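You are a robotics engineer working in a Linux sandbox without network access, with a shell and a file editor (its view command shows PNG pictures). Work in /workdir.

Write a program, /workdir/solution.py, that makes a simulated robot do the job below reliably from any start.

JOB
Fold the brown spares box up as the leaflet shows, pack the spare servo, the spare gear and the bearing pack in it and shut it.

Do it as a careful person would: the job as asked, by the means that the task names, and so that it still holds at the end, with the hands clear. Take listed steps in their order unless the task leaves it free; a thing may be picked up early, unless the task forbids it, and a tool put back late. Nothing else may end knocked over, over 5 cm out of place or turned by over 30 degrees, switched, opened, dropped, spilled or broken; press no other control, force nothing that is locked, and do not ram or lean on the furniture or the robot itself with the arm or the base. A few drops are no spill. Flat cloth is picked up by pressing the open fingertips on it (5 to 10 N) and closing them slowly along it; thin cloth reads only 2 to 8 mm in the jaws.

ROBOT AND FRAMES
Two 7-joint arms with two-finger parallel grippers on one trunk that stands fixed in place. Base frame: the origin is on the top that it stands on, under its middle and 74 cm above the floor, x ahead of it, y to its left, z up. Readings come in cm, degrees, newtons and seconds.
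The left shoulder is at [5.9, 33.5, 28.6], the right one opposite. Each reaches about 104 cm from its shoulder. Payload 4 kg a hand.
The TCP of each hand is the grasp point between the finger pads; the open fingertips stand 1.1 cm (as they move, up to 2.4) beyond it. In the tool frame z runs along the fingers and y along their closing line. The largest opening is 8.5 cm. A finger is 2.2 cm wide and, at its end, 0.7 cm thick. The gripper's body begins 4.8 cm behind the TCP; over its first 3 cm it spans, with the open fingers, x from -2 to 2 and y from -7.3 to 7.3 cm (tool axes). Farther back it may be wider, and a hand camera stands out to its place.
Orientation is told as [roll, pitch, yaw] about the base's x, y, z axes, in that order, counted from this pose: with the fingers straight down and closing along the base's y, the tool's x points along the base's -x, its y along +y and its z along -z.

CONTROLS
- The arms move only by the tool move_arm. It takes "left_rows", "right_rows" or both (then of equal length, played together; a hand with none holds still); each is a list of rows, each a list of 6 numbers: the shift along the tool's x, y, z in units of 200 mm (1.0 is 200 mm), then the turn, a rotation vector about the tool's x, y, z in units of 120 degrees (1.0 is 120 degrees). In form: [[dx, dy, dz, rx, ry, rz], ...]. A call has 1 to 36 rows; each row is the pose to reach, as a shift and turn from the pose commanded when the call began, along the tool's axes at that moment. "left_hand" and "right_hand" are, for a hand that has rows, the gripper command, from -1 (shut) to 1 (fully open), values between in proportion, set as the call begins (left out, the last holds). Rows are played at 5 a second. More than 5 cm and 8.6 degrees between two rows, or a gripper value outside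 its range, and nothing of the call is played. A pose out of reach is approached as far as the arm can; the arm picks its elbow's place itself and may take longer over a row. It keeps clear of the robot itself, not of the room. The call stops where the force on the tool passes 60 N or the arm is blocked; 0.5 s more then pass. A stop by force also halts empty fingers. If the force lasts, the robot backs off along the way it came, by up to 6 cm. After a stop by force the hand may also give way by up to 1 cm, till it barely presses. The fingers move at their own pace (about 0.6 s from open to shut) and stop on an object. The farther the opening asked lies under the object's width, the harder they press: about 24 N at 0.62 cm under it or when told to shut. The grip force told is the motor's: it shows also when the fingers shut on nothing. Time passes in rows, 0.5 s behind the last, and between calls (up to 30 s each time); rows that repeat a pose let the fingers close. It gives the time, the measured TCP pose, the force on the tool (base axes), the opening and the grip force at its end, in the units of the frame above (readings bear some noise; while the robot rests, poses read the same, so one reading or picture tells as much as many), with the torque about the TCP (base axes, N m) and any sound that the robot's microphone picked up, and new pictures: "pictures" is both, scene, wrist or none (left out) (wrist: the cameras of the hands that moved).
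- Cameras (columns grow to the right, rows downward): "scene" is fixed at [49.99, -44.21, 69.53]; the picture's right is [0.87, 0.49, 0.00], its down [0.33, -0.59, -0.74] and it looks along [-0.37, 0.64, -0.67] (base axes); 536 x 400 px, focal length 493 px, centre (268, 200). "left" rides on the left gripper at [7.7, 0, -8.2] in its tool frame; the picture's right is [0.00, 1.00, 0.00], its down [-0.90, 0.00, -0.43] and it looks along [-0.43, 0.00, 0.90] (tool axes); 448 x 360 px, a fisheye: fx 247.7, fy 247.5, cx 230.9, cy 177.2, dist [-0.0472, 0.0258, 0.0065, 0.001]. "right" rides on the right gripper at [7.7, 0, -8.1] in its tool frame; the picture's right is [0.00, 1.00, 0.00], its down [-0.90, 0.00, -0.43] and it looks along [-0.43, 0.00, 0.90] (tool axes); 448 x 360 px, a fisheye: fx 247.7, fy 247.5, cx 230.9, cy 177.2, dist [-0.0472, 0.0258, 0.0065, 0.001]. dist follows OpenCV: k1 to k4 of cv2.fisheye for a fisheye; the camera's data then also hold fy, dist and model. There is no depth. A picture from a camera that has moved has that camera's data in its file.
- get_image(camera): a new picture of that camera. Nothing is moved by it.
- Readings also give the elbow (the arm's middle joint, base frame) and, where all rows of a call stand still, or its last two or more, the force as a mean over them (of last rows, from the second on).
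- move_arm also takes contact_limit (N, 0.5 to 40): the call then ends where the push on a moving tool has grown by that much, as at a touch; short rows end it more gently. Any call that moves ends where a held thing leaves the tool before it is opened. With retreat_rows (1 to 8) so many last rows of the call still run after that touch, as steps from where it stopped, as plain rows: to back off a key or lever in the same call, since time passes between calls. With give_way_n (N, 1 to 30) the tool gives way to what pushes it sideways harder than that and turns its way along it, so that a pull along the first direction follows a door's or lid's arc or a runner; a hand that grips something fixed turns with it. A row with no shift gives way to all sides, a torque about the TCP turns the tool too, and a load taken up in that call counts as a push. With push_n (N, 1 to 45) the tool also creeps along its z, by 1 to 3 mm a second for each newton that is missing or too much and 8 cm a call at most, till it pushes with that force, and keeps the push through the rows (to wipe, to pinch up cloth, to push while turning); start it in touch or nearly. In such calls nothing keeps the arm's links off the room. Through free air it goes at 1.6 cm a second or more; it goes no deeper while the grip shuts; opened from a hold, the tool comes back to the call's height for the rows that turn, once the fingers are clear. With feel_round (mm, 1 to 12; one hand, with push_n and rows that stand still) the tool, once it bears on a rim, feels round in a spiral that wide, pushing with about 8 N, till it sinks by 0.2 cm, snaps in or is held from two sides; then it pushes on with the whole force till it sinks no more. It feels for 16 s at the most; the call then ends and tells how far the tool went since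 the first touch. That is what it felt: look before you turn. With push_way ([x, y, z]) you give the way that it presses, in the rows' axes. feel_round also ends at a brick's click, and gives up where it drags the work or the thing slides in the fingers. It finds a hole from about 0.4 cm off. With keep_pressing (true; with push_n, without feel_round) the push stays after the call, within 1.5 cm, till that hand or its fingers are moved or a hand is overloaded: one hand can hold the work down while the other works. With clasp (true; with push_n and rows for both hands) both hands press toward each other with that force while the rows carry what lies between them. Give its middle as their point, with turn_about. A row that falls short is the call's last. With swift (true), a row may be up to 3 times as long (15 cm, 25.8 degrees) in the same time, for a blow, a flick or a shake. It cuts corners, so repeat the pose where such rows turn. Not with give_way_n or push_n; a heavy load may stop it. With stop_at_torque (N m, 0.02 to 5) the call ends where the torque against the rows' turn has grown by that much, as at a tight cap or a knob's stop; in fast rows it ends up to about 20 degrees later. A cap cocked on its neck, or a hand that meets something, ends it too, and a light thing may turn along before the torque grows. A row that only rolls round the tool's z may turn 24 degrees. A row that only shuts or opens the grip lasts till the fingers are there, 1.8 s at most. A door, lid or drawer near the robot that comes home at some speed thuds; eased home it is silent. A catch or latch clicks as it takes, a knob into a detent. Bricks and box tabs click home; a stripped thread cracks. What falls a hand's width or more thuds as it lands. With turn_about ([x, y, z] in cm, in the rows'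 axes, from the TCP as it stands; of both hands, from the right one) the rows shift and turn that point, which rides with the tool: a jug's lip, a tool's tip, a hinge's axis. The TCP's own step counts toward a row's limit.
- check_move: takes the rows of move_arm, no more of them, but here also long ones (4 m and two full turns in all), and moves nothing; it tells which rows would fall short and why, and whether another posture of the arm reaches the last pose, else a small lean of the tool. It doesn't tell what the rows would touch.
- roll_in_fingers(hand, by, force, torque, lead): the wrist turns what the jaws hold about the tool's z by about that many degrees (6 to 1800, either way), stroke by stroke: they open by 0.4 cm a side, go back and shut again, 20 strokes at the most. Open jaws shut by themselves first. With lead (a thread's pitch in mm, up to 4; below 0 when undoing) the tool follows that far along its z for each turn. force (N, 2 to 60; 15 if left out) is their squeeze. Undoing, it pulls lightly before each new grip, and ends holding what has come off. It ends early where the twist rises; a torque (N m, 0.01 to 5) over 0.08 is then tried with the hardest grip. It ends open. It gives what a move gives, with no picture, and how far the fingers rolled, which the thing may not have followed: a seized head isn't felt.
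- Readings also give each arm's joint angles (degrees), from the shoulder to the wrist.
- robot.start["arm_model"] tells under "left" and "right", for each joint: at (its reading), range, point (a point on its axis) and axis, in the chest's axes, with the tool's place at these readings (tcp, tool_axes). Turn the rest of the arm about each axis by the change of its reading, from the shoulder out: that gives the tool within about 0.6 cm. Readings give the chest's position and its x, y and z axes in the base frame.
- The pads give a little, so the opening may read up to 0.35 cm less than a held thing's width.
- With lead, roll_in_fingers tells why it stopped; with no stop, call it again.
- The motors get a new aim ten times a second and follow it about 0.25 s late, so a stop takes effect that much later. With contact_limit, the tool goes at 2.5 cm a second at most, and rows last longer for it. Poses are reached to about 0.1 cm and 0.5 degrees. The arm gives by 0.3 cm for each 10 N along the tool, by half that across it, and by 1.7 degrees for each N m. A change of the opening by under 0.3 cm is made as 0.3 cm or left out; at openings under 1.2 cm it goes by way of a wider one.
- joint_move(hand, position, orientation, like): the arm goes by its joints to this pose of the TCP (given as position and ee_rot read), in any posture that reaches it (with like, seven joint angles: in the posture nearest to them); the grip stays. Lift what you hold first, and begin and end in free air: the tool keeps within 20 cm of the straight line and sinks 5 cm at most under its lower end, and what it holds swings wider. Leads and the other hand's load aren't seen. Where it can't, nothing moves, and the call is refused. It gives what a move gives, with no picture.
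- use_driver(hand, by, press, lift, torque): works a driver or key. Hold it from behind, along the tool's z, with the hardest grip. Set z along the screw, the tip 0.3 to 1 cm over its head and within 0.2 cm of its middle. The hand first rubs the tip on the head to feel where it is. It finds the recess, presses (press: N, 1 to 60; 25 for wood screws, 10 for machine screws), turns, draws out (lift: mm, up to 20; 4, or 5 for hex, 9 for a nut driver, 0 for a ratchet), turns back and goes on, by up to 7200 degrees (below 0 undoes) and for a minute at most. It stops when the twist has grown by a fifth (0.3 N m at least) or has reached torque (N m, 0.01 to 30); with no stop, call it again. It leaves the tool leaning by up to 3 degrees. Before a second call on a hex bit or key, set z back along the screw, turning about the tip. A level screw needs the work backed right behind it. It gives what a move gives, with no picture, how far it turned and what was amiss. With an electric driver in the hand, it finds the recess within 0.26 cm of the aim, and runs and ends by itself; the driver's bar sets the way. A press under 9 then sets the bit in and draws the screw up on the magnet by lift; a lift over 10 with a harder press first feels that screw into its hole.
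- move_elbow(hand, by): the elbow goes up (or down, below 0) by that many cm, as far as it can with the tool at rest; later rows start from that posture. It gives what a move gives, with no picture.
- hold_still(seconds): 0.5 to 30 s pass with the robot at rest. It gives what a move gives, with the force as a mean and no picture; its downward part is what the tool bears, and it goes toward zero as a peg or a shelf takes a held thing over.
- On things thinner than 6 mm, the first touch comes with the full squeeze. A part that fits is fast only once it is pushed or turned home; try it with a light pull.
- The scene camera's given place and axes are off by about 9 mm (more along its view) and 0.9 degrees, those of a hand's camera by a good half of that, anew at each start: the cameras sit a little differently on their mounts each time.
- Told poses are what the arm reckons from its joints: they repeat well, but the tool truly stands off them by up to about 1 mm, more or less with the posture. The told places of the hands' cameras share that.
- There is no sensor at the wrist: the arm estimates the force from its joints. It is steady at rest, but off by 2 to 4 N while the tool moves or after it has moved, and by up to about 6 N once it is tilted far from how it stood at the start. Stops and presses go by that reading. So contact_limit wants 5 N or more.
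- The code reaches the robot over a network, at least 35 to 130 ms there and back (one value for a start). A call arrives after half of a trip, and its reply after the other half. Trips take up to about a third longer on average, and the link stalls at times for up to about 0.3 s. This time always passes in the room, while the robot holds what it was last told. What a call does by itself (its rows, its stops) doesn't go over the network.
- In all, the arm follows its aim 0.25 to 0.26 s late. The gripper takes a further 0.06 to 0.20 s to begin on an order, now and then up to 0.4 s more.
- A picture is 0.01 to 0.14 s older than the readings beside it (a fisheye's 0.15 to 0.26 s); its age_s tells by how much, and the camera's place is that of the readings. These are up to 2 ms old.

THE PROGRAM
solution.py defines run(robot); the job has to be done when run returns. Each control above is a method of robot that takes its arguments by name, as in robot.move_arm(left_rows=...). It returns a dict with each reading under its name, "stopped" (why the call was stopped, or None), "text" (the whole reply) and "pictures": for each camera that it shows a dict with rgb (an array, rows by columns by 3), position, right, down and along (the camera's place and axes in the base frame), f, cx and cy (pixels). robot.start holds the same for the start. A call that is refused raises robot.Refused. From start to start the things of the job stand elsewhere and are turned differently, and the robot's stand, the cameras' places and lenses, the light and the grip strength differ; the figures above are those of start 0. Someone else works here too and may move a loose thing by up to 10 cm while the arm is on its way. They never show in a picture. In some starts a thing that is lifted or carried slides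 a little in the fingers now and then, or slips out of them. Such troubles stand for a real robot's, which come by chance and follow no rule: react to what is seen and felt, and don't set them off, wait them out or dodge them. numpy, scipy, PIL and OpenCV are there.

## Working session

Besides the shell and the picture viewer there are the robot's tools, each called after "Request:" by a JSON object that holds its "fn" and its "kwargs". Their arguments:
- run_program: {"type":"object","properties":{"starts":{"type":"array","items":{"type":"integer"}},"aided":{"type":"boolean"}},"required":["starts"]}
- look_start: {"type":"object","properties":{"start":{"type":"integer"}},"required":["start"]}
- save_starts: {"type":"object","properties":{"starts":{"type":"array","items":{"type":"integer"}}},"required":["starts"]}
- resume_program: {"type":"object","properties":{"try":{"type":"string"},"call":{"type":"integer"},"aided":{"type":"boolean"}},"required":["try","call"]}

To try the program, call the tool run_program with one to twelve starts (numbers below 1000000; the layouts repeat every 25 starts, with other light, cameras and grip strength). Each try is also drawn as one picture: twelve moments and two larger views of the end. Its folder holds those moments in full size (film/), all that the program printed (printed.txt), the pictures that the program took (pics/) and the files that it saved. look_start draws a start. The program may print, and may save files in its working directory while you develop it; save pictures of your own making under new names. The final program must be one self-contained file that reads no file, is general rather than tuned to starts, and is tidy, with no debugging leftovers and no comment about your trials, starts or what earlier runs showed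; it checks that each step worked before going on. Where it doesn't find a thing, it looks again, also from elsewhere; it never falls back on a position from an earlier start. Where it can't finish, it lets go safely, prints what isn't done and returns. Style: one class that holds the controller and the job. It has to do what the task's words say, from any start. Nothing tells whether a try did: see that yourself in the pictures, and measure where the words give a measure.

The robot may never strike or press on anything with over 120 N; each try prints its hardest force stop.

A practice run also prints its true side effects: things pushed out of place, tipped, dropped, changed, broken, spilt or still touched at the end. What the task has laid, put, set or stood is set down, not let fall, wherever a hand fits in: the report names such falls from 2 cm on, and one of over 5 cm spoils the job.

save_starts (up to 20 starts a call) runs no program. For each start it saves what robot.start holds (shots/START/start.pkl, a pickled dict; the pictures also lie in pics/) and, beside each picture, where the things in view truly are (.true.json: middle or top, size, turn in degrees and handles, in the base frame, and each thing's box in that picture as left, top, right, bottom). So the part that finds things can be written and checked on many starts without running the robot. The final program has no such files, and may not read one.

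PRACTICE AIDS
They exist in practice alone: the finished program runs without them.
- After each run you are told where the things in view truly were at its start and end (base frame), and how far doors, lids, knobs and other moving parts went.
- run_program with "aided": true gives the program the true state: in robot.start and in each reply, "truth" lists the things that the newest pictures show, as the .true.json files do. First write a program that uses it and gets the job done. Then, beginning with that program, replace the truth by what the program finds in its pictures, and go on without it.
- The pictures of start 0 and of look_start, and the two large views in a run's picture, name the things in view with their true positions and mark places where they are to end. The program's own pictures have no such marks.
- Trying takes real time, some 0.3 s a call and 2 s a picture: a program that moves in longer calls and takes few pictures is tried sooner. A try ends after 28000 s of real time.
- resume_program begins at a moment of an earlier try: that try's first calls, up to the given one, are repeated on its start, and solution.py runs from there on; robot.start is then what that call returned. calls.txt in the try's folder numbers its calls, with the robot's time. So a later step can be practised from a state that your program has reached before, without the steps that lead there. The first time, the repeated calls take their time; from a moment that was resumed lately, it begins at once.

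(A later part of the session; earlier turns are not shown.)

```bash
cd /workdir && cat src/a_geom.py src/b_moves.py
```

```text
"""Fold the spares box, pack the servo, the gear and the bearing pack in it, and shut it.

Lengths are in cm, angles in degrees, forces in newtons.  The box frame has its origin under the
middle of the box's floor, x toward the right side wall, y toward the lid and z up.
"""
from types import SimpleNamespace

import cv2
import numpy as np
from scipy.ndimage import map_coordinates
from scipy.optimize import least_squares
from scipy.spatial.distance import cdist
from scipy.spatial.transform import Rotation

HANDS = ("left", "right")
CAMERAS = (*HANDS, "scene")
OTHER = {"left": "right", "right": "left"}
X, Y, Z = np.eye(3)

# ------------------------------------------------------------------------------------ the robot
TOOL_DOWN = np.diag([-1.0, 1.0, -1.0])
SHOULDER = {"left": np.array([6.0, 33.0, 28.58]), "right": np.array([6.0, -33.0, 28.58])}
UPPER_ARM, FOREARM, WRIST = 42.08, 31.43, 30.95
# The arm is planned with its elbow upright, which leaves six joints.
JOINT_LOW = np.array([-150.0, -40.0, 8.0, -130.0, 10.0, -165.0])
JOINT_HIGH = np.array([150.0, 120.0, 143.0, 130.0, 114.0, 165.0])
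JOINT_LEVER = np.array([0.8, 0.9, 0.7, 0.4, 0.5, 0.25])    # about how far a degree of each moves the hand
JOINT_SIGN = {"left": np.array([-1, 1, 1, 1, 1, 1]), "right": np.array([1, 1, 1, -1, 1, -1])}
STRAIGHT_WRIST = 40.0                       # a wrist bent less than this makes the elbow drift aside
TIP = 2.38                                  # shut fingertips, beyond the TCP
LENS = 7.7                                  # how far the hand camera stands out along the tool's x
# The fixed parts of the robot, as capsules: one end, the other end, radius.
POSTS = [((6, 33, 0), (6, 33, 29), 5.2), ((6, -33, 0), (6, -33, 29), 5.2), ((0, 0, 0), (0, 0, 3), 5.3),
         ((-7, 0, 9.5), (5.5, 0, 9.5), 3.0), ((0, 0, 10), (-13, 0, 80), 2.0)]
FINGER_BALLS = 4                            # how many of an arm's balls are its fingers
HAND_MARGIN = (5.0, 2.5)                    # what the two arms should keep apart, and must

# How far a camera may sit off its told place and axes.
MOUNT_ERROR = {"scene": [0.7, 0.7, 1.2, 0.7, 0.7, 0.7], "left": [0.35] * 6, "right": [0.35] * 6}
EASEL_SLOPE = 0.57                          # how far the leaflet leans back for each cm of height
TABLE_COLOUR = np.array([83.0, 128.0, 117.0])
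# The level of the table top, in cells of 1 cm.
GROUND = np.stack(np.meshgrid(np.arange(-70.0, 110.0), np.arange(-110.0, 110.0), [0.0], indexing="ij"), -1)[:, :, 0]

# ------------------------------------------------------------------------------------ the items
# patch: length, width and heights of the coloured part; grips: azimuth of the jaws -> width between
# them; slot: its place on the box's floor.
ITEMS = {"spare servo": SimpleNamespace(patch=(3.6, 2.2, [2.0]), grips={90: 3.7}, slot=(-4.7, -1.5)),
         "spare gear": SimpleNamespace(patch=(5.0, 5.0, [0.0, 1.2]), grips=dict.fromkeys(range(0, 180, 30), 5.0),
                                       slot=(0.0, 3.2)),
         "bearing pack": SimpleNamespace(patch=(5.6, 4.0, [0.0, 2.1]), grips={90: 4.0, 0: 5.6}, slot=(4.7, -1.5))}
SERVO_OUTLINE = [(2.0, -1.85), (2.7, 0.8), (2.7, 1.05), (2.0, 1.85)]      # its right half, with the mounting tab
DARK_LEVELS = np.geomspace(70.0, 480.0, 13)     # the brightnesses at which a servo's bare side is looked for
ITEM_RADIUS, ITEM_HEIGHT = 3.4, 2.0
TOP_LEAD = 2.5                              # how far along its way the drawing of an item is first checked
JAW_ROOM = 2.5                              # how much wider than an item the jaws come down on it

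# -------------------------------------------------------------------------------------- the box
CARD = 0.3
BRACE = np.array([0.0, 0.31, -0.951])       # the way to press on the front wall's top


def _mirrored(outline):
    return outline + [(-x, y) for x, y in outline[::-1]]


def _panels():
    """The flat blank: name -> (parent, a point of the crease, outward direction, outline).

    The floor's angle is that by which the whole box is tipped back over the floor's rear edge.
    """
    panels = {
        "floor": (None, (0, 7.65), -Y, _mirrored([(9.65, -7.65), (9.65, 7.65)])),
        "front wall": ("floor", (0, -7.65), -Y, _mirrored([(9.8, -12.46), (9.8, -7.65)])),
        "wall top": ("front wall", (0, -12.46), -Y, _mirrored([(9.8, -13.09), (9.8, -12.46)])),
        "inner wall": ("wall top", (0, -13.09), -Y, _mirrored([(9.1, -17.7), (9.45, -13.09)])),
        "back wall": ("floor", (0, 7.65), Y, _mirrored([(9.8, 7.65), (9.8, 12.47)])),
        "lid": ("back wall", (0, 12.47), Y, _mirrored([(9.35, 12.47), (9.35, 26.79)])),
        "lid flap": ("lid", (0, 26.79), Y, _mirrored([(8.8, 26.79), (7.65, 30.7)])),
    }
    for side, s in (("right", 1), ("left", -1)):
        for name, parent, crease, outward, outline in (
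                ("side", "floor", (9.65, 0), s * X, [(9.65, -7.33), (14.45, -7.33), (14.45, 7.33), (9.65, 7.33)]),
                ("front ear", side + " side", (12, -7.33), -Y,
                 [(10, -13.3), (13.3, -13.3), (14.3, -11.4), (14.3, -7.33), (10, -7.33)]),
                ("back ear", side + " side", (12, 7.33), Y,
                 [(10, 7.33), (14.3, 7.33), (14.3, 10.8), (13.4, 12.85), (10, 12.85)]),
                ("lid wing", "lid", (9.2, 20), s * X,
                 [(9.2, 13.0), (10.8, 13.4), (12.1, 14.4), (12.95, 15.7), (13.25, 17.3), (13.25, 24.5), (9.2, 26.0)])):
            panels[f"{side} {name}"] = (parent, (s * crease[0], crease[1]), outward,
                                        [(s * x, y) for x, y in outline[::s]])
    return panels


PANELS = _panels()

# The steps of the folding, each named after its crease; those of one stage go in any order.
STAGES = [["right side", "left side"], ["right front ear", "left front ear", "right back ear", "left back ear"],
          ["inner wall"], ["front wall"], ["wall top"], ["lid flap"], ["back wall"],
          ["right lid wing", "left lid wing"], ["lid"]]
# The angles to which the card springs back after each step.
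OUTCOME = {**{name: {name: 85.0} for name in STAGES[0]}, **{name: {name: 93.0} for name in STAGES[1]},
           "inner wall": {"inner wall": 68.0}, "front wall": {"front wall": 50.0, "inner wall": 35.0},
           "wall top": dict.fromkeys(["front wall", "wall top", "inner wall", *STAGES[0], *STAGES[1][:2]], 90.0),
           "right lid wing": {"right lid wing": 93.0}, "left lid wing": {"left lid wing": 93.0},
           "lid flap": {"lid flap": 46.0}, "back wall": {"back wall": 39.0, "lid": 0.0},
           "lid": dict.fromkeys(["back wall", "lid", "lid flap", *STAGES[1][2:]], 90.0)}
# Those of an inner wall that has been rolled over, but whose tabs have not caught.
UNLATCHED = {"front wall": 52.0, "wall top": 39.0, "inner wall": 72.0}
# Those of the box when its raised lid has been laid flat again, which tips it back.
TIPPED = {"floor": 37.0, "back wall": 37.0, "lid": 0.0}
# A step has worked if these creases stay at these angles or more.
ENOUGH = {**{name: {name: 74.0} for name in STAGES[0]}, **{name: {name: 82.0} for name in STAGES[1]},
          "inner wall": {"inner wall": 52.0}, "front wall": {"front wall": 35.0, "inner wall": 10.0},
          "wall top": {"front wall": 78.0, "right side": 70.0, "left side": 70.0},
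          "right lid wing": {"right lid wing": 80.0}, "left lid wing": {"left lid wing": 80.0},
          "lid flap": {"lid flap": 28.0}, "back wall": {"back wall": 24.0, "lid": -10.0},
          "lid": {"back wall": 80.0, "lid": 82.0}}
# The steps whose outcome the cameras hardly see from where the hands stand after them.
HARD_TO_SEE = ("back wall", "right lid wing", "left lid wing")
# Where along the blank these steps need the table under it.
SUPPORT = {"inner wall": -15.0, "right lid wing": 25.0, "left lid wing": 25.0, "lid flap": 25.0, "back wall": 22.0}
FAIR_COST = 8.0                             # a step that costs less is worth doing without moving the box
EDGE_GAP = 1.3                              # how far from a panel's edge the fingers come down
# Panels that are lifted by their edge: where on the crease, their width, and how far they are overbent.
CREASES = {"right side": ((9.65, 0.0), 4.8, 141.0), "left side": ((-9.65, 0.0), 4.8, 141.0),
           "inner wall": ((0.0, -13.09), 4.61, 130.0), "lid flap": ((0.0, 26.79), 3.91, 100.0),
           "right lid wing": ((9.2, 21.0), 4.05, 159.0), "left lid wing": ((-9.2, 21.0), 4.05, 159.0)}


# ------------------------------------------------------------------------------------- geometry
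def unit(v):
    v = np.asarray(v, float)
    return v / np.maximum(np.linalg.norm(v, axis=-1, keepdims=True), 1e-12)


def wrap(angle):
    return (angle + 180.0) % 360.0 - 180.0


def heading(azimuth):
    a = np.radians(azimuth)
    return np.stack([np.cos(a), np.sin(a), np.zeros_like(a)], -1)


def azimuth_of(v):
    return np.degrees(np.arctan2(v[..., 1], v[..., 0]))


def dot(a, b):
    return np.einsum("...i,...i", a, b)


def spin(axis, angle):
    """Rotation matrices about unit axes; both arguments broadcast."""
    vector = np.asarray(axis, float) * np.radians(np.asarray(angle, float))[..., None]
    return Rotation.from_rotvec(vector.reshape(-1, 3)).as_matrix().reshape(vector.shape[:-1] + (3, 3))


def tool_turn(camera, tilt=0.0, lean=0.0):
    """Fingers down, the camera toward one azimuth, the wrist leaning by tilt toward another."""
    return spin(heading(np.asarray(lean) + 90.0), tilt) @ spin(Z, np.asarray(camera) + 180.0) @ TOOL_DOWN


def to_world(pose, points):
    """A thing's own points in the base frame; its pose is (x, y, yaw).  Both arguments broadcast."""
    (x0, y0, yaw), (x, y, z) = (np.moveaxis(np.asarray(v, float), -1, 0) for v in (pose, points))
    cos, sin = np.cos(np.radians(yaw)), np.sin(np.radians(yaw))
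    return np.stack(np.broadcast_arrays(x0 + cos * x - sin * y, y0 + sin * x + cos * y, z), -1)


def to_local(pose, points):
    return (np.asarray(points, float) - [pose[0], pose[1], 0.0]) @ spin(Z, pose[2])


def fold(angles):
    """Each panel's (rotation, shift) from the flat blank into the box frame."""
    placed = {}
    for name, (parent, crease, outward, _) in PANELS.items():
        rot, shift = placed.get(parent, (np.eye(3), np.zeros(3)))
        a = np.radians(angles.get(name, 0.0))
        turn = (np.eye(3) + np.sin(a) * (np.outer(Z, outward) - np.outer(outward, Z))
                + (np.cos(a) - 1) * (np.outer(Z, Z) + np.outer(outward, outward)))
        pivot = np.array([*crease, CARD / 2])
        placed[name] = (rot @ turn, rot @ (pivot - turn @ pivot) + shift)
    return placed


def on_panel(angles, name, x, y, z=CARD / 2):
    """Where a point of the flat blank lies in the box frame."""
    rot, shift = fold(angles)[name]
    return rot @ [x, y, z] + shift


def card_distance(points, angles):
    """Distance from box-frame points to the nearest panel that stands off the table."""
    best = np.full(points.shape[:-1], 99.0)
    for name, (rot, shift) in fold(angles).items():
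        outline = np.array(PANELS[name][3])
        if (outline @ rot[2, :2] + shift[2]).max() > 1.0:
            low, high = np.append(outline.min(0), 0.0), np.append(outline.max(0), CARD)
            flat = (points - shift) @ rot
            best = np.minimum(best, np.linalg.norm(flat - np.clip(flat, low, high), axis=-1))
    return best


def segment_distance(points, a, b):
    a, b = np.asarray(a, float), np.asarray(b, float)
    t = np.clip((points - a) @ (b - a) / ((b - a) @ (b - a)), 0.0, 1.0)
    return np.linalg.norm(points - a - t[..., None] * (b - a), axis=-1)


def arm_joints(hand, position, turn):
    """Inverse kinematics; broadcasts over poses."""
    d = position - WRIST * turn[..., 2] - SHOULDER[hand]
    span = np.sqrt(dot(d, d))
    lift = np.arccos(np.clip((UPPER_ARM ** 2 + span ** 2 - FOREARM ** 2) / (2 * UPPER_ARM * span), -1, 1))
    bend = np.arccos(np.clip((span ** 2 - UPPER_ARM ** 2 - FOREARM ** 2) / (2 * UPPER_ARM * FOREARM), -1, 1))
    swing, pitch = np.arctan2(d[..., 1], d[..., 0]), np.arccos(d[..., 2] / span) - lift
    out = heading(np.degrees(swing))
    side = out[..., [1, 0, 2]] * [-1, 1, 0]
    sin, cos = np.sin(pitch + bend)[..., None], np.cos(pitch + bend)[..., None]
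    forearm, under = sin * out + cos * Z, cos * out - sin * Z
    x, y, z = np.moveaxis(turn, -1, 0)
    return np.degrees(np.stack([swing, pitch, bend, np.arctan2(dot(side, z), dot(under, z)),
                                np.arccos(np.clip(dot(forearm, z), -1, 1)),
                                np.arctan2(-dot(forearm, y), dot(forearm, x))], -1))


def elbow_place(hand, joints):
    pitch = np.radians(joints[..., 1:2])
    return SHOULDER[hand] + UPPER_ARM * (heading(joints[..., 0]) * np.sin(pitch) + Z * np.cos(pitch))


def arm_pose(hand, joints):
    """Forward kinematics; broadcasts over joint sets."""
    forearm = spin(Z, joints[..., 0]) @ spin(Y, joints[..., 1] + joints[..., 2])
    turn = forearm @ spin(Z, joints[..., 3]) @ spin(Y, joints[..., 4]) @ spin(Z, joints[..., 5] + 180.0)
    return elbow_place(hand, joints) + FOREARM * forearm[..., 2] + WRIST * turn[..., 2], turn


def joint_room(joints):
    return np.minimum(joints - JOINT_LOW, JOINT_HIGH - joints).min(-1)


def joint_line(a, b):
    """Joint sets from a to b, close enough together to check the way by."""
    return np.linspace(a, b, int(np.abs(b - a) @ JOINT_LEVER / 1.5) + 2)


def tip_length(opening):
    """How far the fingertips stand beyond the TCP."""
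    return float(np.interp(opening, [0, 2.1, 4.2, 6.4, 8.5], [TIP, 2.40, 2.21, 1.79, 1.07]))


def hand_balls(position, turn, opening=0.0):
    """The hand as balls, fingers first: centres and radii."""
    half, tip, part = opening / 2, tip_length(opening), opening / 8.5
    pairs = [(half + 0.3, tip - 1.1, 1.1), (half + 0.3, tip - 2.9, 1.15), (half + 1.4, tip - 4.9, 1.5),
             (3.2 + 3.2 * part, -4.0 - 1.6 * part, 1.5), (5.0 + 1.4 * part, -5.9 - 2.2 * part, 1.6),
             (1.0 + 1.6 * part, -5.2, 1.9), (2.0, -7.6, 2.7)]
    balls = [(0, s * y, z, r) for y, z, r in pairs for s in (1, -1)]
    balls += [(-4, 0, -10, 2.6), (8.3, 0, -9.8, 2.2), (5.3, 0, -11.5, 1.3),
              (6.3, 2.8, -15.2, 2.3), (6.3, -2.8, -15.2, 2.3), (6.3, 0, -15.2, 2.3),
              (0, 0, -12, 4.1), (0, 0, -15.5, 4.1), (0, 0, -19, 4.1), (0, 0, -23, 4.3), (0, 0, -27, 4.7),
              (0, 0, -WRIST, 5.5)]
    balls = np.array(balls, float)
    return position[..., None, :] + balls[:, :3] @ np.swapaxes(turn, -1, -2), balls[:, 3]


def arm_balls(hand, position, turn, opening=0.0, elbow=None):
    """The hand, the forearm and the upper arm as balls."""
    centres, radii = hand_balls(position, turn, opening)
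    if elbow is None:
        elbow = elbow_place(hand, arm_joints(hand, position, turn))
    wrist, elbow = centres[..., -1:, :], elbow[..., None, :]
    fore = wrist + np.linspace(0.2, 1, 5)[:, None] * (elbow - wrist)
    upper = elbow + np.linspace(0.16, 0.64, 4)[:, None] * (SHOULDER[hand] - elbow)
< truncated lines 279-400 >
...wing))
    out = np.concatenate([[length + EDGE_GAP] * 2, radius * cos + skin * sin]) + 1.1
    up = np.concatenate([[6.0, 0.0], radius * sin + skin * (1 - cos)])
    tips = np.array([*hinge, 0.0]) + out[:, None] * outward + up[:, None] * Z
    states = [{**angles, name: a} for a in [0, 0, *swing]]
    if "wing" in name:                          # the hand waits aside till the other one has laid the lid flat
        tips[0] += 1.5 * outward + 4.0 * Z
        states[1:] = [{**state, **TIPPED} for state in states[1:]]
    return make_stroke(turns, on_tips(turns, tips), states, 0.15 * tilts)


def ear_stroke(angles, name):
    """Sweep an ear inward with the shut fingers, low down and near its end.

    The wrist leans only away from the crease: else the fingers would bear on the ear's top edge,
    and the side wall would fold in its stead.
    """
    side, end = (1 if name.startswith("right") else -1), PANELS[name][2]
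    turns, tilts = leanings(range(0, 360, 45), [0, 15, 28], [azimuth_of(end)])
    hinge = np.array([9.75 * side, 7.33 * end[1], 1.0])
    swing = np.array([-40, -40, -25, *np.arange(-10.0, 155.0, 10.0), 158])
    places = []
    for a in np.radians(swing):
        along, normal = end * np.cos(a) - side * X * np.sin(a), end * np.sin(a) + side * X * np.cos(a)
        offset = finger_reach(turns, normal) + CARD / 2
        places.append(hinge + 4.2 * along + offset[:, None] * normal)
    places = on_tips(turns, np.stack(places, 1))
    places[:, 0] -= 5.5 * turns[..., 2]
    return make_stroke(turns, places, [{**angles, name: max(a, 0)} for a in swing], 0.15 * tilts)


def front_wall_stroke(angles):
    """Pinch the creased inner wall, keep it upright, and swing the front wall up by it."""
    turns, tilts = leanings([0, 180], [0, 12, 24], [0, 180])
    swing = np.array([0, *np.arange(0.0, 91.0, 6.0)])
    tips = [0.0, -7.65, 1.7] + 5.44 * spin(-X, swing) @ -Y
    tips[0] += 5.5 * Z
    states = [angles] * 2 + [{**angles, "front wall": a, "inner wall": 90 - a} for a in swing[2:]]
    return make_stroke(turns, on_tips(turns, tips), states, 0.1 * tilts, openings=[7.0] * 2 + [0.0] * (len(swing) - 2))


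def roll_path(angles):
    """Push the front wall up and roll the inner wall over the ears: the fingertips' places, and the creases.

    The first six places bring the front wall up: by the inner wall where that stands upright, and by
    friction on the ridge where it has been rolled over before.
    """
    states = [{**angles, "front wall": a} for a in np.linspace(min(angles["front wall"], 80.0), 90.0, 4)]
    if angles.get("wall top", 0.0) + angles["inner wall"] < 75:
        tips = [on_panel(state, "inner wall", 0.0, -16.2, 0.0) - 1.1 * Y for state in states]
        lead = np.array([[0.0, -2.0, 4.5], [0.0, -2.0, 0.6]])
        roll = [(-5.0, 6.8, 3, 65), (-3.0, 5.4, 6, 85), (-2.8, 4.3, 8, 95), (-3.0, 3.3, 15, 105), (-3.6, 2.6, 25, 112)]
    else:
        tips = [on_panel(state, "wall top", 0.0, -13.09, 0.0) - [0.0, 0.4, 0.3] for state in states]
        lead = np.array([[0.0, -2.0, 5.0], [0.0, -1.2, 0.2]])
        roll = [(-5.3, 5.0, 40, 85), (-4.6, 4.2, 40, 92), (-4.2, 3.3, 40, 100)]
    tips, states = [*(tips[0] + lead), *tips], [angles, angles, *states]
    for y, z, top, inner in roll + [(-4.5, 2.2, 40, 116), (-5.2, 2.1, 50, 118), (-5.9, 2.1, 56, 120)]:
        if z < tips[5][2]:
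            tips.append(np.array([0.0, y, z]))
            states.append({**states[5], "wall top": top, "inner wall": inner})
    return np.array(tips), states


def roll_stroke(angles):
    tips, states = roll_path(angles)
    turns, tilts = leanings([90, -90], [0, 12, 24], [0, 180])
    return make_stroke(turns, on_tips(turns, tips), states, 0.12 * tilts, samples=[0, 0, 1, 5, 7, 9, 11, 13],
                       presses=True)


def raise_stroke(angles):
    """Push on the lid's creased flap with the shut fingers: friction swings the back wall up."""
    swing = np.array([0, 0, 0, *np.arange(4.0, 105.0, 4.0)])
    lid = np.interp(swing, [0, 12, 40], [0.0, 7.0, 14.0])
    flap = np.interp(swing, [0, 8, 40], [88.0, 85.0, 68.0])
    states = [{**angles, "back wall": s - a, "lid": a, "lid flap": b} for s, a, b in zip(swing, lid, flap)]
    tips = np.array([on_panel(state, "lid flap", 0.0, 28.4, 0.0) for state in states]) + 1.1 * Y
    tips[:2] += [[0.0, 4.0, 5.0], [0.0, 4.0, 0.0]]
    states[:2] = [angles, angles]
    turns, tilts = leanings([90, -90], [0, 12, 24], [0, 180])
    return make_stroke(turns, on_tips(turns, tips), states, 0.1 * tilts)


def shut_strokes(angles):
    """Shut the lid with two hands, point for point in step; `phases` names each point's part.

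    The rear hand pushes the lid over while the front hand braces the front wall.  The front hand then
    takes the lid by its flap, the rear hand goes behind the back wall as a stop, and the front hand
    tucks the flap in and presses the lid home.
    """
    def state(lid, flap):
        return {**angles, "back wall": 90.0, "lid": lid, "lid flap": flap}

    def behind(creases):
        if creases["back wall"] + creases["lid"] < 90:
            return on_panel(creases, "lid", 0.0, 26.94, 0.0) - 2.9 * Z
        return on_panel(creases, "lid", 0.0, 24.0, 0.0)

    def on_flap(lid, flap):
        return on_panel(state(lid, flap), "lid flap", 0.0, 28.9, 0.0)

    def add(phase, creases, rear=None, front=None, tilt=None):
        """Add a point, at which all that is left out stays as it was."""
        point = [phase, creases, rear, front, tilt]
        line.append([line[-1][n] if part is None else part for n, part in enumerate(point)])

    line, brace = [], np.array([0.0, -7.9, 5.1])
    start = behind({**angles, "back wall": angles["back wall"] - 17})
    add("hover", angles, start + 6 * Z, brace - 6 * BRACE, 28.0)
    add("brace", angles, front=brace)
    add("push", angles, rear=start)
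    for swing in np.linspace(angles["back wall"] + angles["lid"], 151.0, 24):
        pushed = {**angles, "back wall": min(swing - 10.0, 90.0), "lid": max(swing - 90.0, 10.0)}
        add("push", pushed, rear=behind(pushed))
    held, slid = state(57.0, angles["lid flap"]), behind(pushed) + [0, 2.6, -1.5]
    add("push", held, rear=slid)
    for point in (brace + [0, -1, 1.5], brace + [0, -3.5, 3.5]):
        add("unbrace", held, front=point)
    for point in (brace + [0, -4, 8.5], on_flap(60, 44) + [0, -2, 2.5]):
        add("reach", held, front=point, tilt=20.0)
    for lid, flap in ((60, 44), (62, 55), (64, 64)):
        add("take", state(lid, flap), front=on_flap(lid, flap))
    for point in (slid + [0, 2, 3], [0, 10, 12], [0, 9, 3.8], [0, 7.75, 3.8]):
        add("stop", state(64, 64), rear=point)
    for lid, flap, tilt in ((64, 70, 20), (65, 80, 20), (66, 90, 20), (68, 100, 20), (69, 108, 20), (72, 110, 20),
                            (75, 110, 18), (77, 106, 13), (78.5, 103, 8), (79.7, 100, 6)):
        add("tuck", state(lid, flap), front=on_flap(lid, flap), tilt=tilt)
    tucked, last = state(79.0, 95.0), line[-1][3]
    add("leave", tucked, front=last + [0, -1.2, 0.1])
    for point in (last + [0, -3, 1.2], [0, -9, 11], [0, -3, 11], [0, -3, 8.5]):
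        add("over", tucked, front=point, tilt=20.0)
    add("press", state(90.0, 90.0), front=[0, -3, 5.3])
    phases, states, rear, front, front_tilts = zip(*line)
    phases = np.array(phases)
    samples = [0, 1, 2, 12, 20, *np.flatnonzero(phases[1:] != phases[:-1])[2:], -1]

    turns, tilts = leanings([90, -90], [0, 15, 27], [0, 180, 90])
    edge = 1.1 * np.sign(turns[..., 1:2, 0]) * turns[..., 0]
    rear = make_stroke(turns, np.array(rear) + (edge - TIP * turns[..., 2])[:, None], states, 0.08 * tilts,
                       samples=samples, touching=FINGER_BALLS + 8)
    turns, tilts = leanings([90, -90], [0, 15, 27], [0, 180])
    turns = spin(X, front_tilts) @ turns[:, None]
    braced = np.isin(phases, ["hover", "brace", "push", "unbrace"])
    edge = np.where(braced[:, None], 0.0, 1.1) * np.sign(turns[..., 1:2, 0]) * turns[..., 0]
    front = make_stroke(turns, np.array(front) - edge - TIP * turns[..., 2], states, 0.08 * tilts,
                        samples=samples, presses=True)
    rear.phases = phases
    return rear, front


def step_strokes(name):
    """The strokes of the working and of the holding hand for a step, clear of all that is folded by then."""
    angles = {}
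    for stage in STAGES[:1 + next(n for n, stage in enumerate(STAGES) if name in stage)]:
        for other in stage:
            angles.update(OUTCOME[other] if other != name else {})
    if name == "lid":
        return shut_strokes(angles)
    if "wing" in name:
        work, spots = crease_stroke(angles, name), [(-x * PANELS[name][2][0], y) for x in (2.5, 5.5) for y in (17, 20)]
    elif name in CREASES:
        work = crease_stroke(angles, name)
        middle = np.array([0.0, 21.0 if "lid" in name else 0.0])
        spots = middle - np.array([[0, 0], [4.5, 0], [3, 3], [3, -3]]) @ [PANELS[name][2][:2], PANELS[name][2][1::-1]]
    elif "ear" in name:
        work, spots = ear_stroke(angles, name), [(x, y) for x in (-4, 4) for y in (-3, 3, 10)]
    elif name == "back wall":
        work, spots = raise_stroke(angles), [(0, 0), (0, -2), (-3, 0), (3, 0)]
    elif name == "front wall":
        work, spots = front_wall_stroke(angles), [(0, 0), (0, 4), (-4, 3), (4, 3)]
    else:
        work, spots = roll_stroke(angles), [(0, 2.5), (0, 4.5), (-3, 4), (3, 4)]
    return work, hold_stroke([work.states[j] for j in work.samples[2:]], spots)


def make_step(name):
    """A step's two strokes, with what each pair of their variants costs for the hands being close."""
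    work, hold = step_strokes(name)
    beside = np.array(hold.samples)[np.minimum(np.arange(len(work.samples)), len(hold.samples) - 1)]
    holding = hand_balls(hold.places[:, beside], hold.turns[:, beside])
    gaps = [ball_gap(hand_balls(places[work.samples], turns[work.samples], work.openings.max()), holding).min(-1)
            for places, turns in zip(work.places, work.turns)]
    crowding = shortfall(np.array(gaps), *HAND_MARGIN)
    support = [[x, SUPPORT[name], 0.0] for x in (-6.0, 6.0) if name in SUPPORT]
    righting = righting_stroke(work.states[-1]) if "wing" in name else None
    return SimpleNamespace(work=work, hold=hold, beside=beside, crowding=crowding, support=support, righting=righting,
                           least=(work.cost[:, None] + hold.cost + crowding).min())


def remaining(stages, done):
    """The stages without the steps that are done."""
    return [rest for rest in ([name for name in stage if name not in done] for stage in stages) if rest]


def raised_sides(angles):
    """The signs of x at which a side wall is up."""
    return [s for s, name in ((1, "right side"), (-1, "left side")) if angles.get(name, 0.0) > 70]


def is_tipped(angles):
    """Whether the box lies tipped back on its lid."""
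    return angles.get("floor", 0.0) > TIPPED["floor"] / 2


def nudge_stroke(length):
    """Slide an item along its x by a length: push it from behind, if need be off its middle, or draw it by its top.

    The variants that draw it are marked `on_top`.  They are planned from TOP_LEAD along their way, since
    the fingers have room over an item even where that lies against a wall.
    """
    turns, tilts = leanings(range(0, 360, 45), [0, 20, 35], range(0, 360, 45))
    behind = np.array([[-4.7, 0.0, 6.0], [-4.7, 0.0, 0.4], [-3.0, 0.0, 0.4], [length - 3.0, 0.0, 0.4]])
    on_top = np.array([[TOP_LEAD, 0, 6.0], [TOP_LEAD, 0, 0], [4.5, 0, 0], [length, 0, 0]]) + [0.5, 0.0, ITEM_HEIGHT]
    paths = ((behind, 0.0), (behind - 1.5 * Y, 4.5), (behind + 1.5 * Y, 4.5), (on_top, 2.0))
    places = np.concatenate([on_tips(turns, tips) for tips, _ in paths])
    cost = np.concatenate([0.003 * tilts ** 2 + toll for _, toll in paths])
    stroke = make_stroke(np.tile(turns, (len(paths), 1, 1)), places, [{}] * 4, cost, samples=[0, 1, 2, 3])
    stroke.on_top = np.repeat([tips is on_top for tips, _ in paths], len(turns))
    return stroke


def tow_stroke(angles):
    """Take hold of the box to slide it: pinch a side wall that is up, or else press on the flat floor."""
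    sides = raised_sides(angles)
    if not sides:
        turns, tilts = leanings(range(0, 360, 45), [0, 20, 35], range(0, 360, 45))
        tips = np.array([[0.0, 6.0, 5.0 + CARD], [0.0, 6.0, CARD]])
        return make_stroke(turns, on_tips(turns, tips), [{}] * 2, 0.003 * tilts ** 2, samples=[0, 1])
    turns, tilts = leanings([90, -90], [0, 20, 35], [90, -90])
    spots = [np.array([[9.7 * s, y, 8.0], [9.7 * s, y, 2.6]]) for s in sides for y in (-3, 0, 3)]
    return make_stroke(np.tile(turns, (len(spots), 1, 1)), np.concatenate([on_tips(turns, tips) for tips in spots]),
                       [angles] * 2, np.tile(0.05 * tilts, len(spots)), openings=3.5, samples=[0, 1])


def righting_stroke(angles):
    """Pinch a side wall of the box that is tipped back, and turn the box down on its floor again."""
    slopes = angles["floor"] * np.array([1.0, *np.linspace(1.0, 0.02, 7)])
    states = [{**angles, "floor": slope} for slope in slopes]
    turns, tilts = leanings([90, -90], [0, 12, 24, 36], [-90])
    turns = spin(-X, slopes) @ turns[:, None]
    ways = [np.array([on_panel(state, "floor", x, y, 2.8) for state in states]) for x in (-9.7, 9.7) for y in (-2, 2)]
    places = [way - np.array([TIP + 6.0, *[TIP] * 7])[:, None] * turns[..., 2] for way in ways]
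    return make_stroke(np.tile(turns, (len(ways), 1, 1, 1)), np.concatenate(places), states,
                       np.tile(0.05 * np.abs(tilts - 18), len(ways)), openings=3.5, samples=[0, 1, 4, 7])


def grasp_stroke(name):
    """Come down on an item with the jaws about level, in the item's own frame; `widths` are the jaws' on it."""
    turns, places, cost, widths = [], [], [], []
    for azimuth, width in ITEMS[name].grips.items():
        cameras = [azimuth + 90, azimuth - 90]
        level, tilts = leanings(cameras, [0, 15, 28, 40], cameras)
        for slant in (0.0,) if name == "spare gear" else (0.0, -12.0, 12.0):
            height = 0.35 + width / 2 * np.sin(np.radians(abs(slant)))
            turns.append(spin(heading(cameras[0]), slant) @ level)
            places.append(on_tips(turns[-1], np.array([[7.5], [height]]) * Z, tip_length(width)))
            cost.append(0.003 * tilts ** 2 + 0.03 * slant ** 2 + 0.5 * width - 1.5)
            widths += [width] * len(level)
    stroke = make_stroke(np.concatenate(turns), np.concatenate(places), [{}] * 2, np.concatenate(cost),
                         openings=max(widths) + JAW_ROOM, samples=[0, 1])
    stroke.widths = np.array(widths)
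    return stroke


def view_stroke(height):
    """Hold the hand camera over a spot."""
    turns, tilts = leanings(range(0, 360, 30), [0, 25], range(0, 360, 60))
    places = height * Z - 0.65 * LENS * turns[..., 0] * [1, 1, 0] - 0.7 * height * turns[..., 2] * [1, 1, 0]
    return make_stroke(turns, places[:, None], [{}], 0.06 * tilts, samples=[0])
```

```bash
cd /workdir && cp -r src my/src_135 && cat src/*.py > solution.py && python -c "import solution" && (python -m pyflakes solution.py || true) && grep -n -i "truth\|debug\|pickle\|open(" solution.py; cat src/c_ctrl.py
```

```text
class Unfinished(Exception):
    """A step that could not be done."""


class BoxPacker:
    """The controller of both arms, what is known of the table, and the job."""

    def __init__(self, robot):
        self.robot = robot
        self.reading = robot.start
        self.position, self.turn = {}, {}       # the poses last commanded
        for hand in HANDS:
            self.resync(hand)
        self.clicked = False                    # whether a click has been heard
        self.loads = dict.fromkeys(HANDS)       # the item that each hand carries
        self.slipped = set()                    # the items that lie where they slipped to
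        self.tumbled = set()                    # those that have slipped at some time and may lie any way up
        self.gains, self.mounts = {}, {camera: np.zeros(6) for camera in CAMERAS}
        self.table = self.room = None           # the top's corners; the distances to what is fixed
        self.pose = np.zeros(3)                 # the box's x, y and yaw
        self.angles = {}                        # its creases
        self.items, self.packed = {}, []        # name -> x, y, yaw; the names of those in the box
        self.steps = {name: make_step(name) for stage in STAGES for name in stage}
        self.grasps = {name: grasp_stroke(name) for name in ITEMS}
        self.done = []                          # the steps that are done
        self.plan = []                          # the steps to come, each with the box's pose for it
        self.random = np.random.default_rng(0)

    # ---------------------------------------------------------------------------- moving a hand
    def measured(self, hand):
        turn = Rotation.from_euler("xyz", self.reading[hand + "_ee_rot"], degrees=True).as_matrix()
        return np.array(self.reading[hand + "_position"], float), turn @ TOOL_DOWN

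    def resync(self, hand):
        self.position[hand], self.turn[hand] = self.measured(hand)

    def opening(self, hand):
        return float(self.reading[hand + "_opening"])

    def force(self, hand):
        return np.array(self.reading[hand + "_wrist_force"], float)

    def wait(self, seconds):
        self.reading = self.robot.hold_still(seconds=seconds)

    def play(self, hand, poses, opening=None, **options):
        """Run the hand through poses.  Returns why it stopped early, or None."""
        poses = list(poses)
        poses[:1] = self.line((self.position[hand], self.turn[hand]), poses[0], 4.8)
        if opening is not None:
            options[hand + "_hand"] = float(np.clip(opening / 4.25 - 1.0, -1.0, 1.0))
        while poses:
            batch, start, turn = poses[:36], self.position[hand], self.turn[hand]
            places, turns = (np.array(part) for part in zip(*batch))
            twists = Rotation.from_matrix(turn.T @ turns).as_rotvec(degrees=True)
            rows = np.hstack([(places - start) @ turn / 20.0, twists / 120.0])
            self.reading = self.robot.move_arm(**{hand + "_rows": rows.tolist()}, **options)
            stopped = self.reading["stopped"]
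            self.clicked |= "click" in self.reading["text"]
            short = "out of reach" in self.reading["text"] and len(self.line(self.measured(hand), batch[-1], 0.5)) > 1
            if stopped or short:
                self.resync(hand)
                return stopped or "out of reach"
            self.position[hand], self.turn[hand] = batch[-1]
            poses = poses[36:]
        return None

    @staticmethod
    def line(start, end, step=4.0):
        """Poses along a straight line between two poses, without the first."""
        twist = Rotation.from_matrix(start[1].T @ end[1]).as_rotvec()
        count = int(max(1, np.ceil(np.linalg.norm(end[0] - start[0]) / step),
                        np.ceil(np.degrees(np.linalg.norm(twist)) / 7.5)))
        return [(start[0] + (end[0] - start[0]) * t, start[1] @ Rotation.from_rotvec(twist * t).as_matrix())
                for t in np.arange(1, count + 1) / count]

    def follow(self, hand, places, turns=None, step=4.0, **options):
        """Move through places in straight lines."""
        poses = [(self.position[hand], self.turn[hand])]
        turns = np.broadcast_to(self.turn[hand] if turns is None else turns, (len(places), 3, 3))
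        for place, turn in zip(places, turns):
            poses += self.line(poses[-1], (np.asarray(place, float), turn), step)
        return self.play(hand, poses[1:], **options)

    def shift(self, hand, by, **options):
        return self.follow(hand, [self.position[hand] + by], **options)

    def grip(self, hand, opening):
        self.play(hand, [(self.position[hand], self.turn[hand])] * 4, opening=opening)

    def touch(self, hand, by, limit=5.0, step=0.15):
        """Move until something is felt.  Returns whether it was."""
        return bool(self.shift(hand, np.asarray(by, float), step=step, contact_limit=limit))

    def push(self, hand, force, way, shifts, **options):
        """Push one way with a force while going through shifts, one for each row.  Returns why it stopped, or None."""
        poses = [(self.position[hand] + shift, self.turn[hand]) for shift in shifts]
        stopped = self.play(hand, poses, push_n=force, push_way=(self.turn[hand].T @ way).tolist(), **options)
        self.resync(hand)
        return stopped

    def take_hold(self, hand, place, way, force):
        """Come down on the card and keep pressing while the other hand works.

        Returns how far the box has slid with the arm's give, or None if the hand has no hold.
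        """
        if self.follow(hand, [place - 0.8 * way]) or not self.touch(hand, 1.8 * way):
            return None
        touched = self.position[hand]
        for share in (1.0, 0.6):
            if not self.push(hand, share * force, way, np.zeros((8, 3)), keep_pressing=True):
                return (self.position[hand] - touched) * [1, 1, 0]
        return None

    def let_go(self, hand, way=Z, rise=6.0):
        """End a press and draw back."""
        for _ in range(3):
            if not self.shift(hand, 2.0 * way, step=0.5):
                break
        self.resync(hand)
        self.shift(hand, rise * way)

    # ------------------------------------------------------------------------------- clearances
    def room_distance(self, points):
        cells = np.clip((points - GROUND[0, 0] + 0.5).astype(int), 0, np.array(self.room.shape) - 1)
        return self.room[cells[..., 0], cells[..., 1], cells[..., 2]]

    def room_gap(self, balls):
        """How far an arm's balls keep from what is fixed; the fingers may touch the table."""
        centres, radii = balls
        gap = self.room_distance(centres)
        gap[..., FINGER_BALLS:] = np.minimum(gap, centres[..., 2] + 1.0)[..., FINGER_BALLS:]
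        return (gap - radii).min(-1)

    def loose_gap(self, balls, besides=None):
        """How far balls keep from the box and the items."""
        centres, radii = balls
        gap = card_distance(to_local(self.pose, centres), self.angles)
        for x, y, _ in (pose for name, pose in self.items.items() if name != besides):
            beside = np.maximum(np.linalg.norm(centres[..., :2] - [x, y], axis=-1) - 0.9 * ITEM_RADIUS, 0.0)
            gap = np.minimum(gap, np.hypot(beside, np.maximum(centres[..., 2] - 2.4, 0.0)))
        return (gap - radii).min(-1)

    def standing_balls(self, hand):
        return arm_balls(hand, *self.measured(hand), self.opening(hand), np.array(self.reading[hand + "_elbow"]))

    def arm_gap(self, hand, position, turn, opening):
        """How far an arm would keep from the other one as that stands."""
        return arms_gap(arm_balls(hand, position, turn, opening), self.standing_balls(OTHER[hand]))

    def free_gap(self, hand, position, turn, opening):
        """How far an arm in free air, with the item that it holds, keeps from everything."""
        centres, radii = arm_balls(hand, position, turn, opening)
        load = self.loads[hand]
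        if load:
            rim = heading(np.arange(0.0, 360.0, 45.0)) * (ITEM_RADIUS - 1.0) + 1.2 * Z
            centres = np.concatenate([centres, position[..., None, :] + rim @ np.swapaxes(turn, -1, -2)], -2)
            radii = np.append(radii, [1.4] * len(rim))
        balls = (centres, radii)
        return np.min([self.room_gap(balls), self.loose_gap(balls, load), (centres[..., 2] - radii).min(-1) - 0.5,
                       arms_gap(balls, self.standing_balls(OTHER[hand]))], 0)

    def route(self, hand, start, goal, opening):
        """Joint sets from start to goal that keep clear of everything, or None."""
        def clear_part(a, b):
            """The joint sets on the way from a to b, up to the first that comes too close."""
            joints = joint_line(a, b)
            places, turns = arm_pose(hand, joints)
            near = np.linalg.norm(places[:, None] - ends, axis=-1) + np.abs(joints[:, None] - [start, goal]).max(-1) / 8
            wanted = np.minimum(3.0, (end_gaps - 0.4 + 0.15 * near).min(-1))
            wrist = dot(places - WRIST * turns[..., 2] - SHOULDER[hand], heading(joints[:, 0]))
            clear = (self.free_gap(hand, places, turns, opening) >= wanted) & (wrist > np.minimum(near.min(-1), 12.0))
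            return joints[:len(joints) if clear.all() else np.argmin(clear)]

        def joined(a, b):
            part = clear_part(a, b)
            return len(part) and np.allclose(part[-1], b)

        def nearest(tree, joints):
            return tree[np.argmin(np.abs([way[-1] for way in tree] - joints) @ JOINT_LEVER)]

        ends, end_turns = arm_pose(hand, np.array([start, goal]))
        end_gaps = self.free_gap(hand, ends, end_turns, opening)
        trees, stops = ([[start]], [[goal]]), [start, goal]
        for attempt in range(2500):
            if attempt == 0 and joined(start, goal):
                break
            side = attempt % 2
            if attempt < 8 or self.random.random() < 0.4:
                offset = self.random.normal(0, min(attempt // 8, 8), 3) + (5.0 + 6.0 * (attempt // 2 % 4)) * Z
                target = arm_joints(hand, ends[side] + offset, end_turns[side])
            else:
                low, high = np.sort([start, goal], 0) + np.outer([-1, 1], [30, 60, 60, 30, 40, 30])
                target = self.random.uniform(low, high)
            way = nearest(trees[side], target)
            part = clear_part(way[-1], np.clip(target, JOINT_LOW + 3, JOINT_HIGH - 3))
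            if len(part) > 2:
                trees[side].append([*way, part[-2]])
                halves = [nearest(tree, part[-2]) for tree in trees]
                if joined(halves[0][-1], halves[1][-1]):
                    stops = halves[0] + halves[1][::-1]
                    break
        else:
            return None
        joints = [start]
        while len(stops) > 1:
            stops = stops[next((n for n in range(len(stops) - 1, 1, -1) if joined(stops[0], stops[n])), 1):]
            joints += list(joint_line(joints[-1], stops[0])[1:])
        return np.array(joints)

    @staticmethod
    def posture(hand, position, turn):
        """The seven joint angles that planning expects at a pose."""
        return np.insert(arm_joints(hand, position, turn) * JOINT_SIGN[hand], 2, 0.0)

    def posture_error(self, hand):
        """How far the joint that differs most stands from where planning expects it."""
        return np.abs(self.posture(hand, *self.measured(hand)) - self.reading[hand + "_joint angles"]).max()

    def take_posture(self, hand, position, turn):
        """Go by the joints to a pose, into the posture that planning expects.  Returns whether the arm could."""
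        orientation = Rotation.from_matrix(turn @ TOOL_DOWN.T).as_euler("xyz", degrees=True)
        try:
            self.reading = self.robot.joint_move(
                hand=hand, position=position.tolist(), orientation=orientation.tolist(),
                like=self.posture(hand, position, turn).tolist())
        except self.robot.Refused:
            return False
        self.resync(hand)
        return True

    def raise_elbow(self, hand):
        """Bring an elbow that has drifted aside back upright; a nearly straight wrist needs that done exactly."""
        joints = arm_joints(hand, *self.measured(hand))
        if np.linalg.norm(elbow_place(hand, joints) - self.reading[hand + "_elbow"]) > 3.0:
            exactly = joints[4] < STRAIGHT_WRIST and self.posture_error(hand) < 60.0
            if not (exactly and self.take_posture(hand, *self.measured(hand))):
                self.reading = self.robot.move_elbow(hand=hand, by=15.0)
                self.resync(hand)

    def perch(self, hand, twist=0.0):
        """A pose high over the table, as seen from the shoulder in line with the hand."""
        offset = (self.position[hand] - SHOULDER[hand]) * [1, 1, 0]
        place = SHOULDER[hand] * [1, 1, 0] + np.clip(np.linalg.norm(offset), 32.0, 40.0) * unit(offset) + 44.0 * Z
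        return place, tool_turn(azimuth_of(offset) + twist)

    def trace(self, hand, joints, opening):
        """Run the hand along a route.  Returns why it stopped early, or None.

        The elbow drifts aside where the forearm rolls with the wrist nearly straight, so such stretches go in pieces.
        """
        roll = np.cumsum(np.abs(np.gradient(joints[:, 3])) * (joints[:, 4] < STRAIGHT_WRIST))
        for piece in np.split(joints, np.flatnonzero(np.diff(roll // 25.0)) + 1):
            self.raise_elbow(hand)
            poses = [(self.position[hand], self.turn[hand])]
            dense = list(zip(*arm_pose(hand, piece)))
            for here, ahead in zip(dense, dense[1:] + [None]):
                if ahead is None or len(self.line(poses[-1], ahead, 4.5)) > 1:
                    poses += self.line(poses[-1], here, 4.5)
            stopped = self.play(hand, poses[1:], opening=opening)
            if stopped:
                return stopped
        return None

    def travel(self, hand, position, turn, opening=None):
        """Go through free air to a pose."""
        width = self.opening(hand) if opening is None else max(opening, self.opening(hand))
        goal = arm_joints(hand, position, turn)
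        for _ in range(3):
            if self.posture_error(hand) > 110.0:
                self.shift(hand, max(25.0 - self.position[hand][2], 0.0) * Z)
                self.take_posture(hand, *self.perch(hand))
            joints = self.route(hand, arm_joints(hand, self.position[hand], self.turn[hand]), goal, width)
            if joints is None:
                raise Unfinished(f"the {hand} arm finds no clear way")
            stopped = self.trace(hand, joints, opening)
            if stopped and stopped != "out of reach" and "other arm" not in stopped:
                break
            for arm in (hand, OTHER[hand]):
                self.raise_elbow(arm)
            if not stopped:
                self.resync(hand)
                self.follow(hand, [position], turn)
                return
        raise Unfinished(f"the {hand} arm was stopped on its way ({stopped})")

    def stand_off(self, hand, wanted=None):
        """Take an arm up, away from the box and from the balls that the other arm wants to fill."""
        side = np.sign(SHOULDER[hand][1])
        azimuths, reaches = (grid.ravel() for grid in np.meshgrid(side * np.arange(-40.0, 121.0, 20.0), [32.0, 42.0]))
        places = SHOULDER[hand] * [1, 1, 0] + reaches[:, None] * heading(azimuths) + 30 * Z
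        turns = tool_turn(azimuths)
        away = np.linalg.norm(places[:, :2] - self.pose[:2], axis=-1)
        cost = 5.0 * shortfall(self.free_gap(hand, places, turns, 8.5), 4.0, 1.0)
        cost += 0.08 * np.abs(azimuths) - np.minimum(away, 50.0)
        if wanted is not None:
            gaps = arms_gap(arm_balls(hand, places[:, None], turns[:, None], 8.5), wanted)
            cost += 5.0 * np.maximum(8.0 - gaps.min(-1), 0.0)
        self.travel(hand, places[np.argmin(cost)], turns[np.argmin(cost)])

    def park(self, hand, wanted=None):
        """Get an arm out of the way; where the other one hems it in, that goes first."""
        try:
            self.stand_off(hand, wanted)
        except Unfinished:
            self.stand_off(OTHER[hand])
            self.stand_off(hand, wanted)

    def make_room(self, hand, places, turns, gap=5.0):
        """Park the other arm if it stands within a gap of these poses."""
        wanted = arm_balls(hand, places, turns, 8.5)
        if arms_gap(wanted, self.standing_balls(OTHER[hand])).min() < gap:
            self.park(OTHER[hand], wanted)

    def go(self, hand, position, turn, opening=None):
        """Travel to a pose, and get the other arm out of the way if need be."""
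        self.make_room(hand, position[None], turn[None], 2.5)
        try:
            self.travel(hand, position, turn, opening)
        except Unfinished:
            self.make_room(hand, position[None], turn[None], np.inf)
            self.travel(hand, position, turn, opening)
python3.13: No module named pyflakes
```

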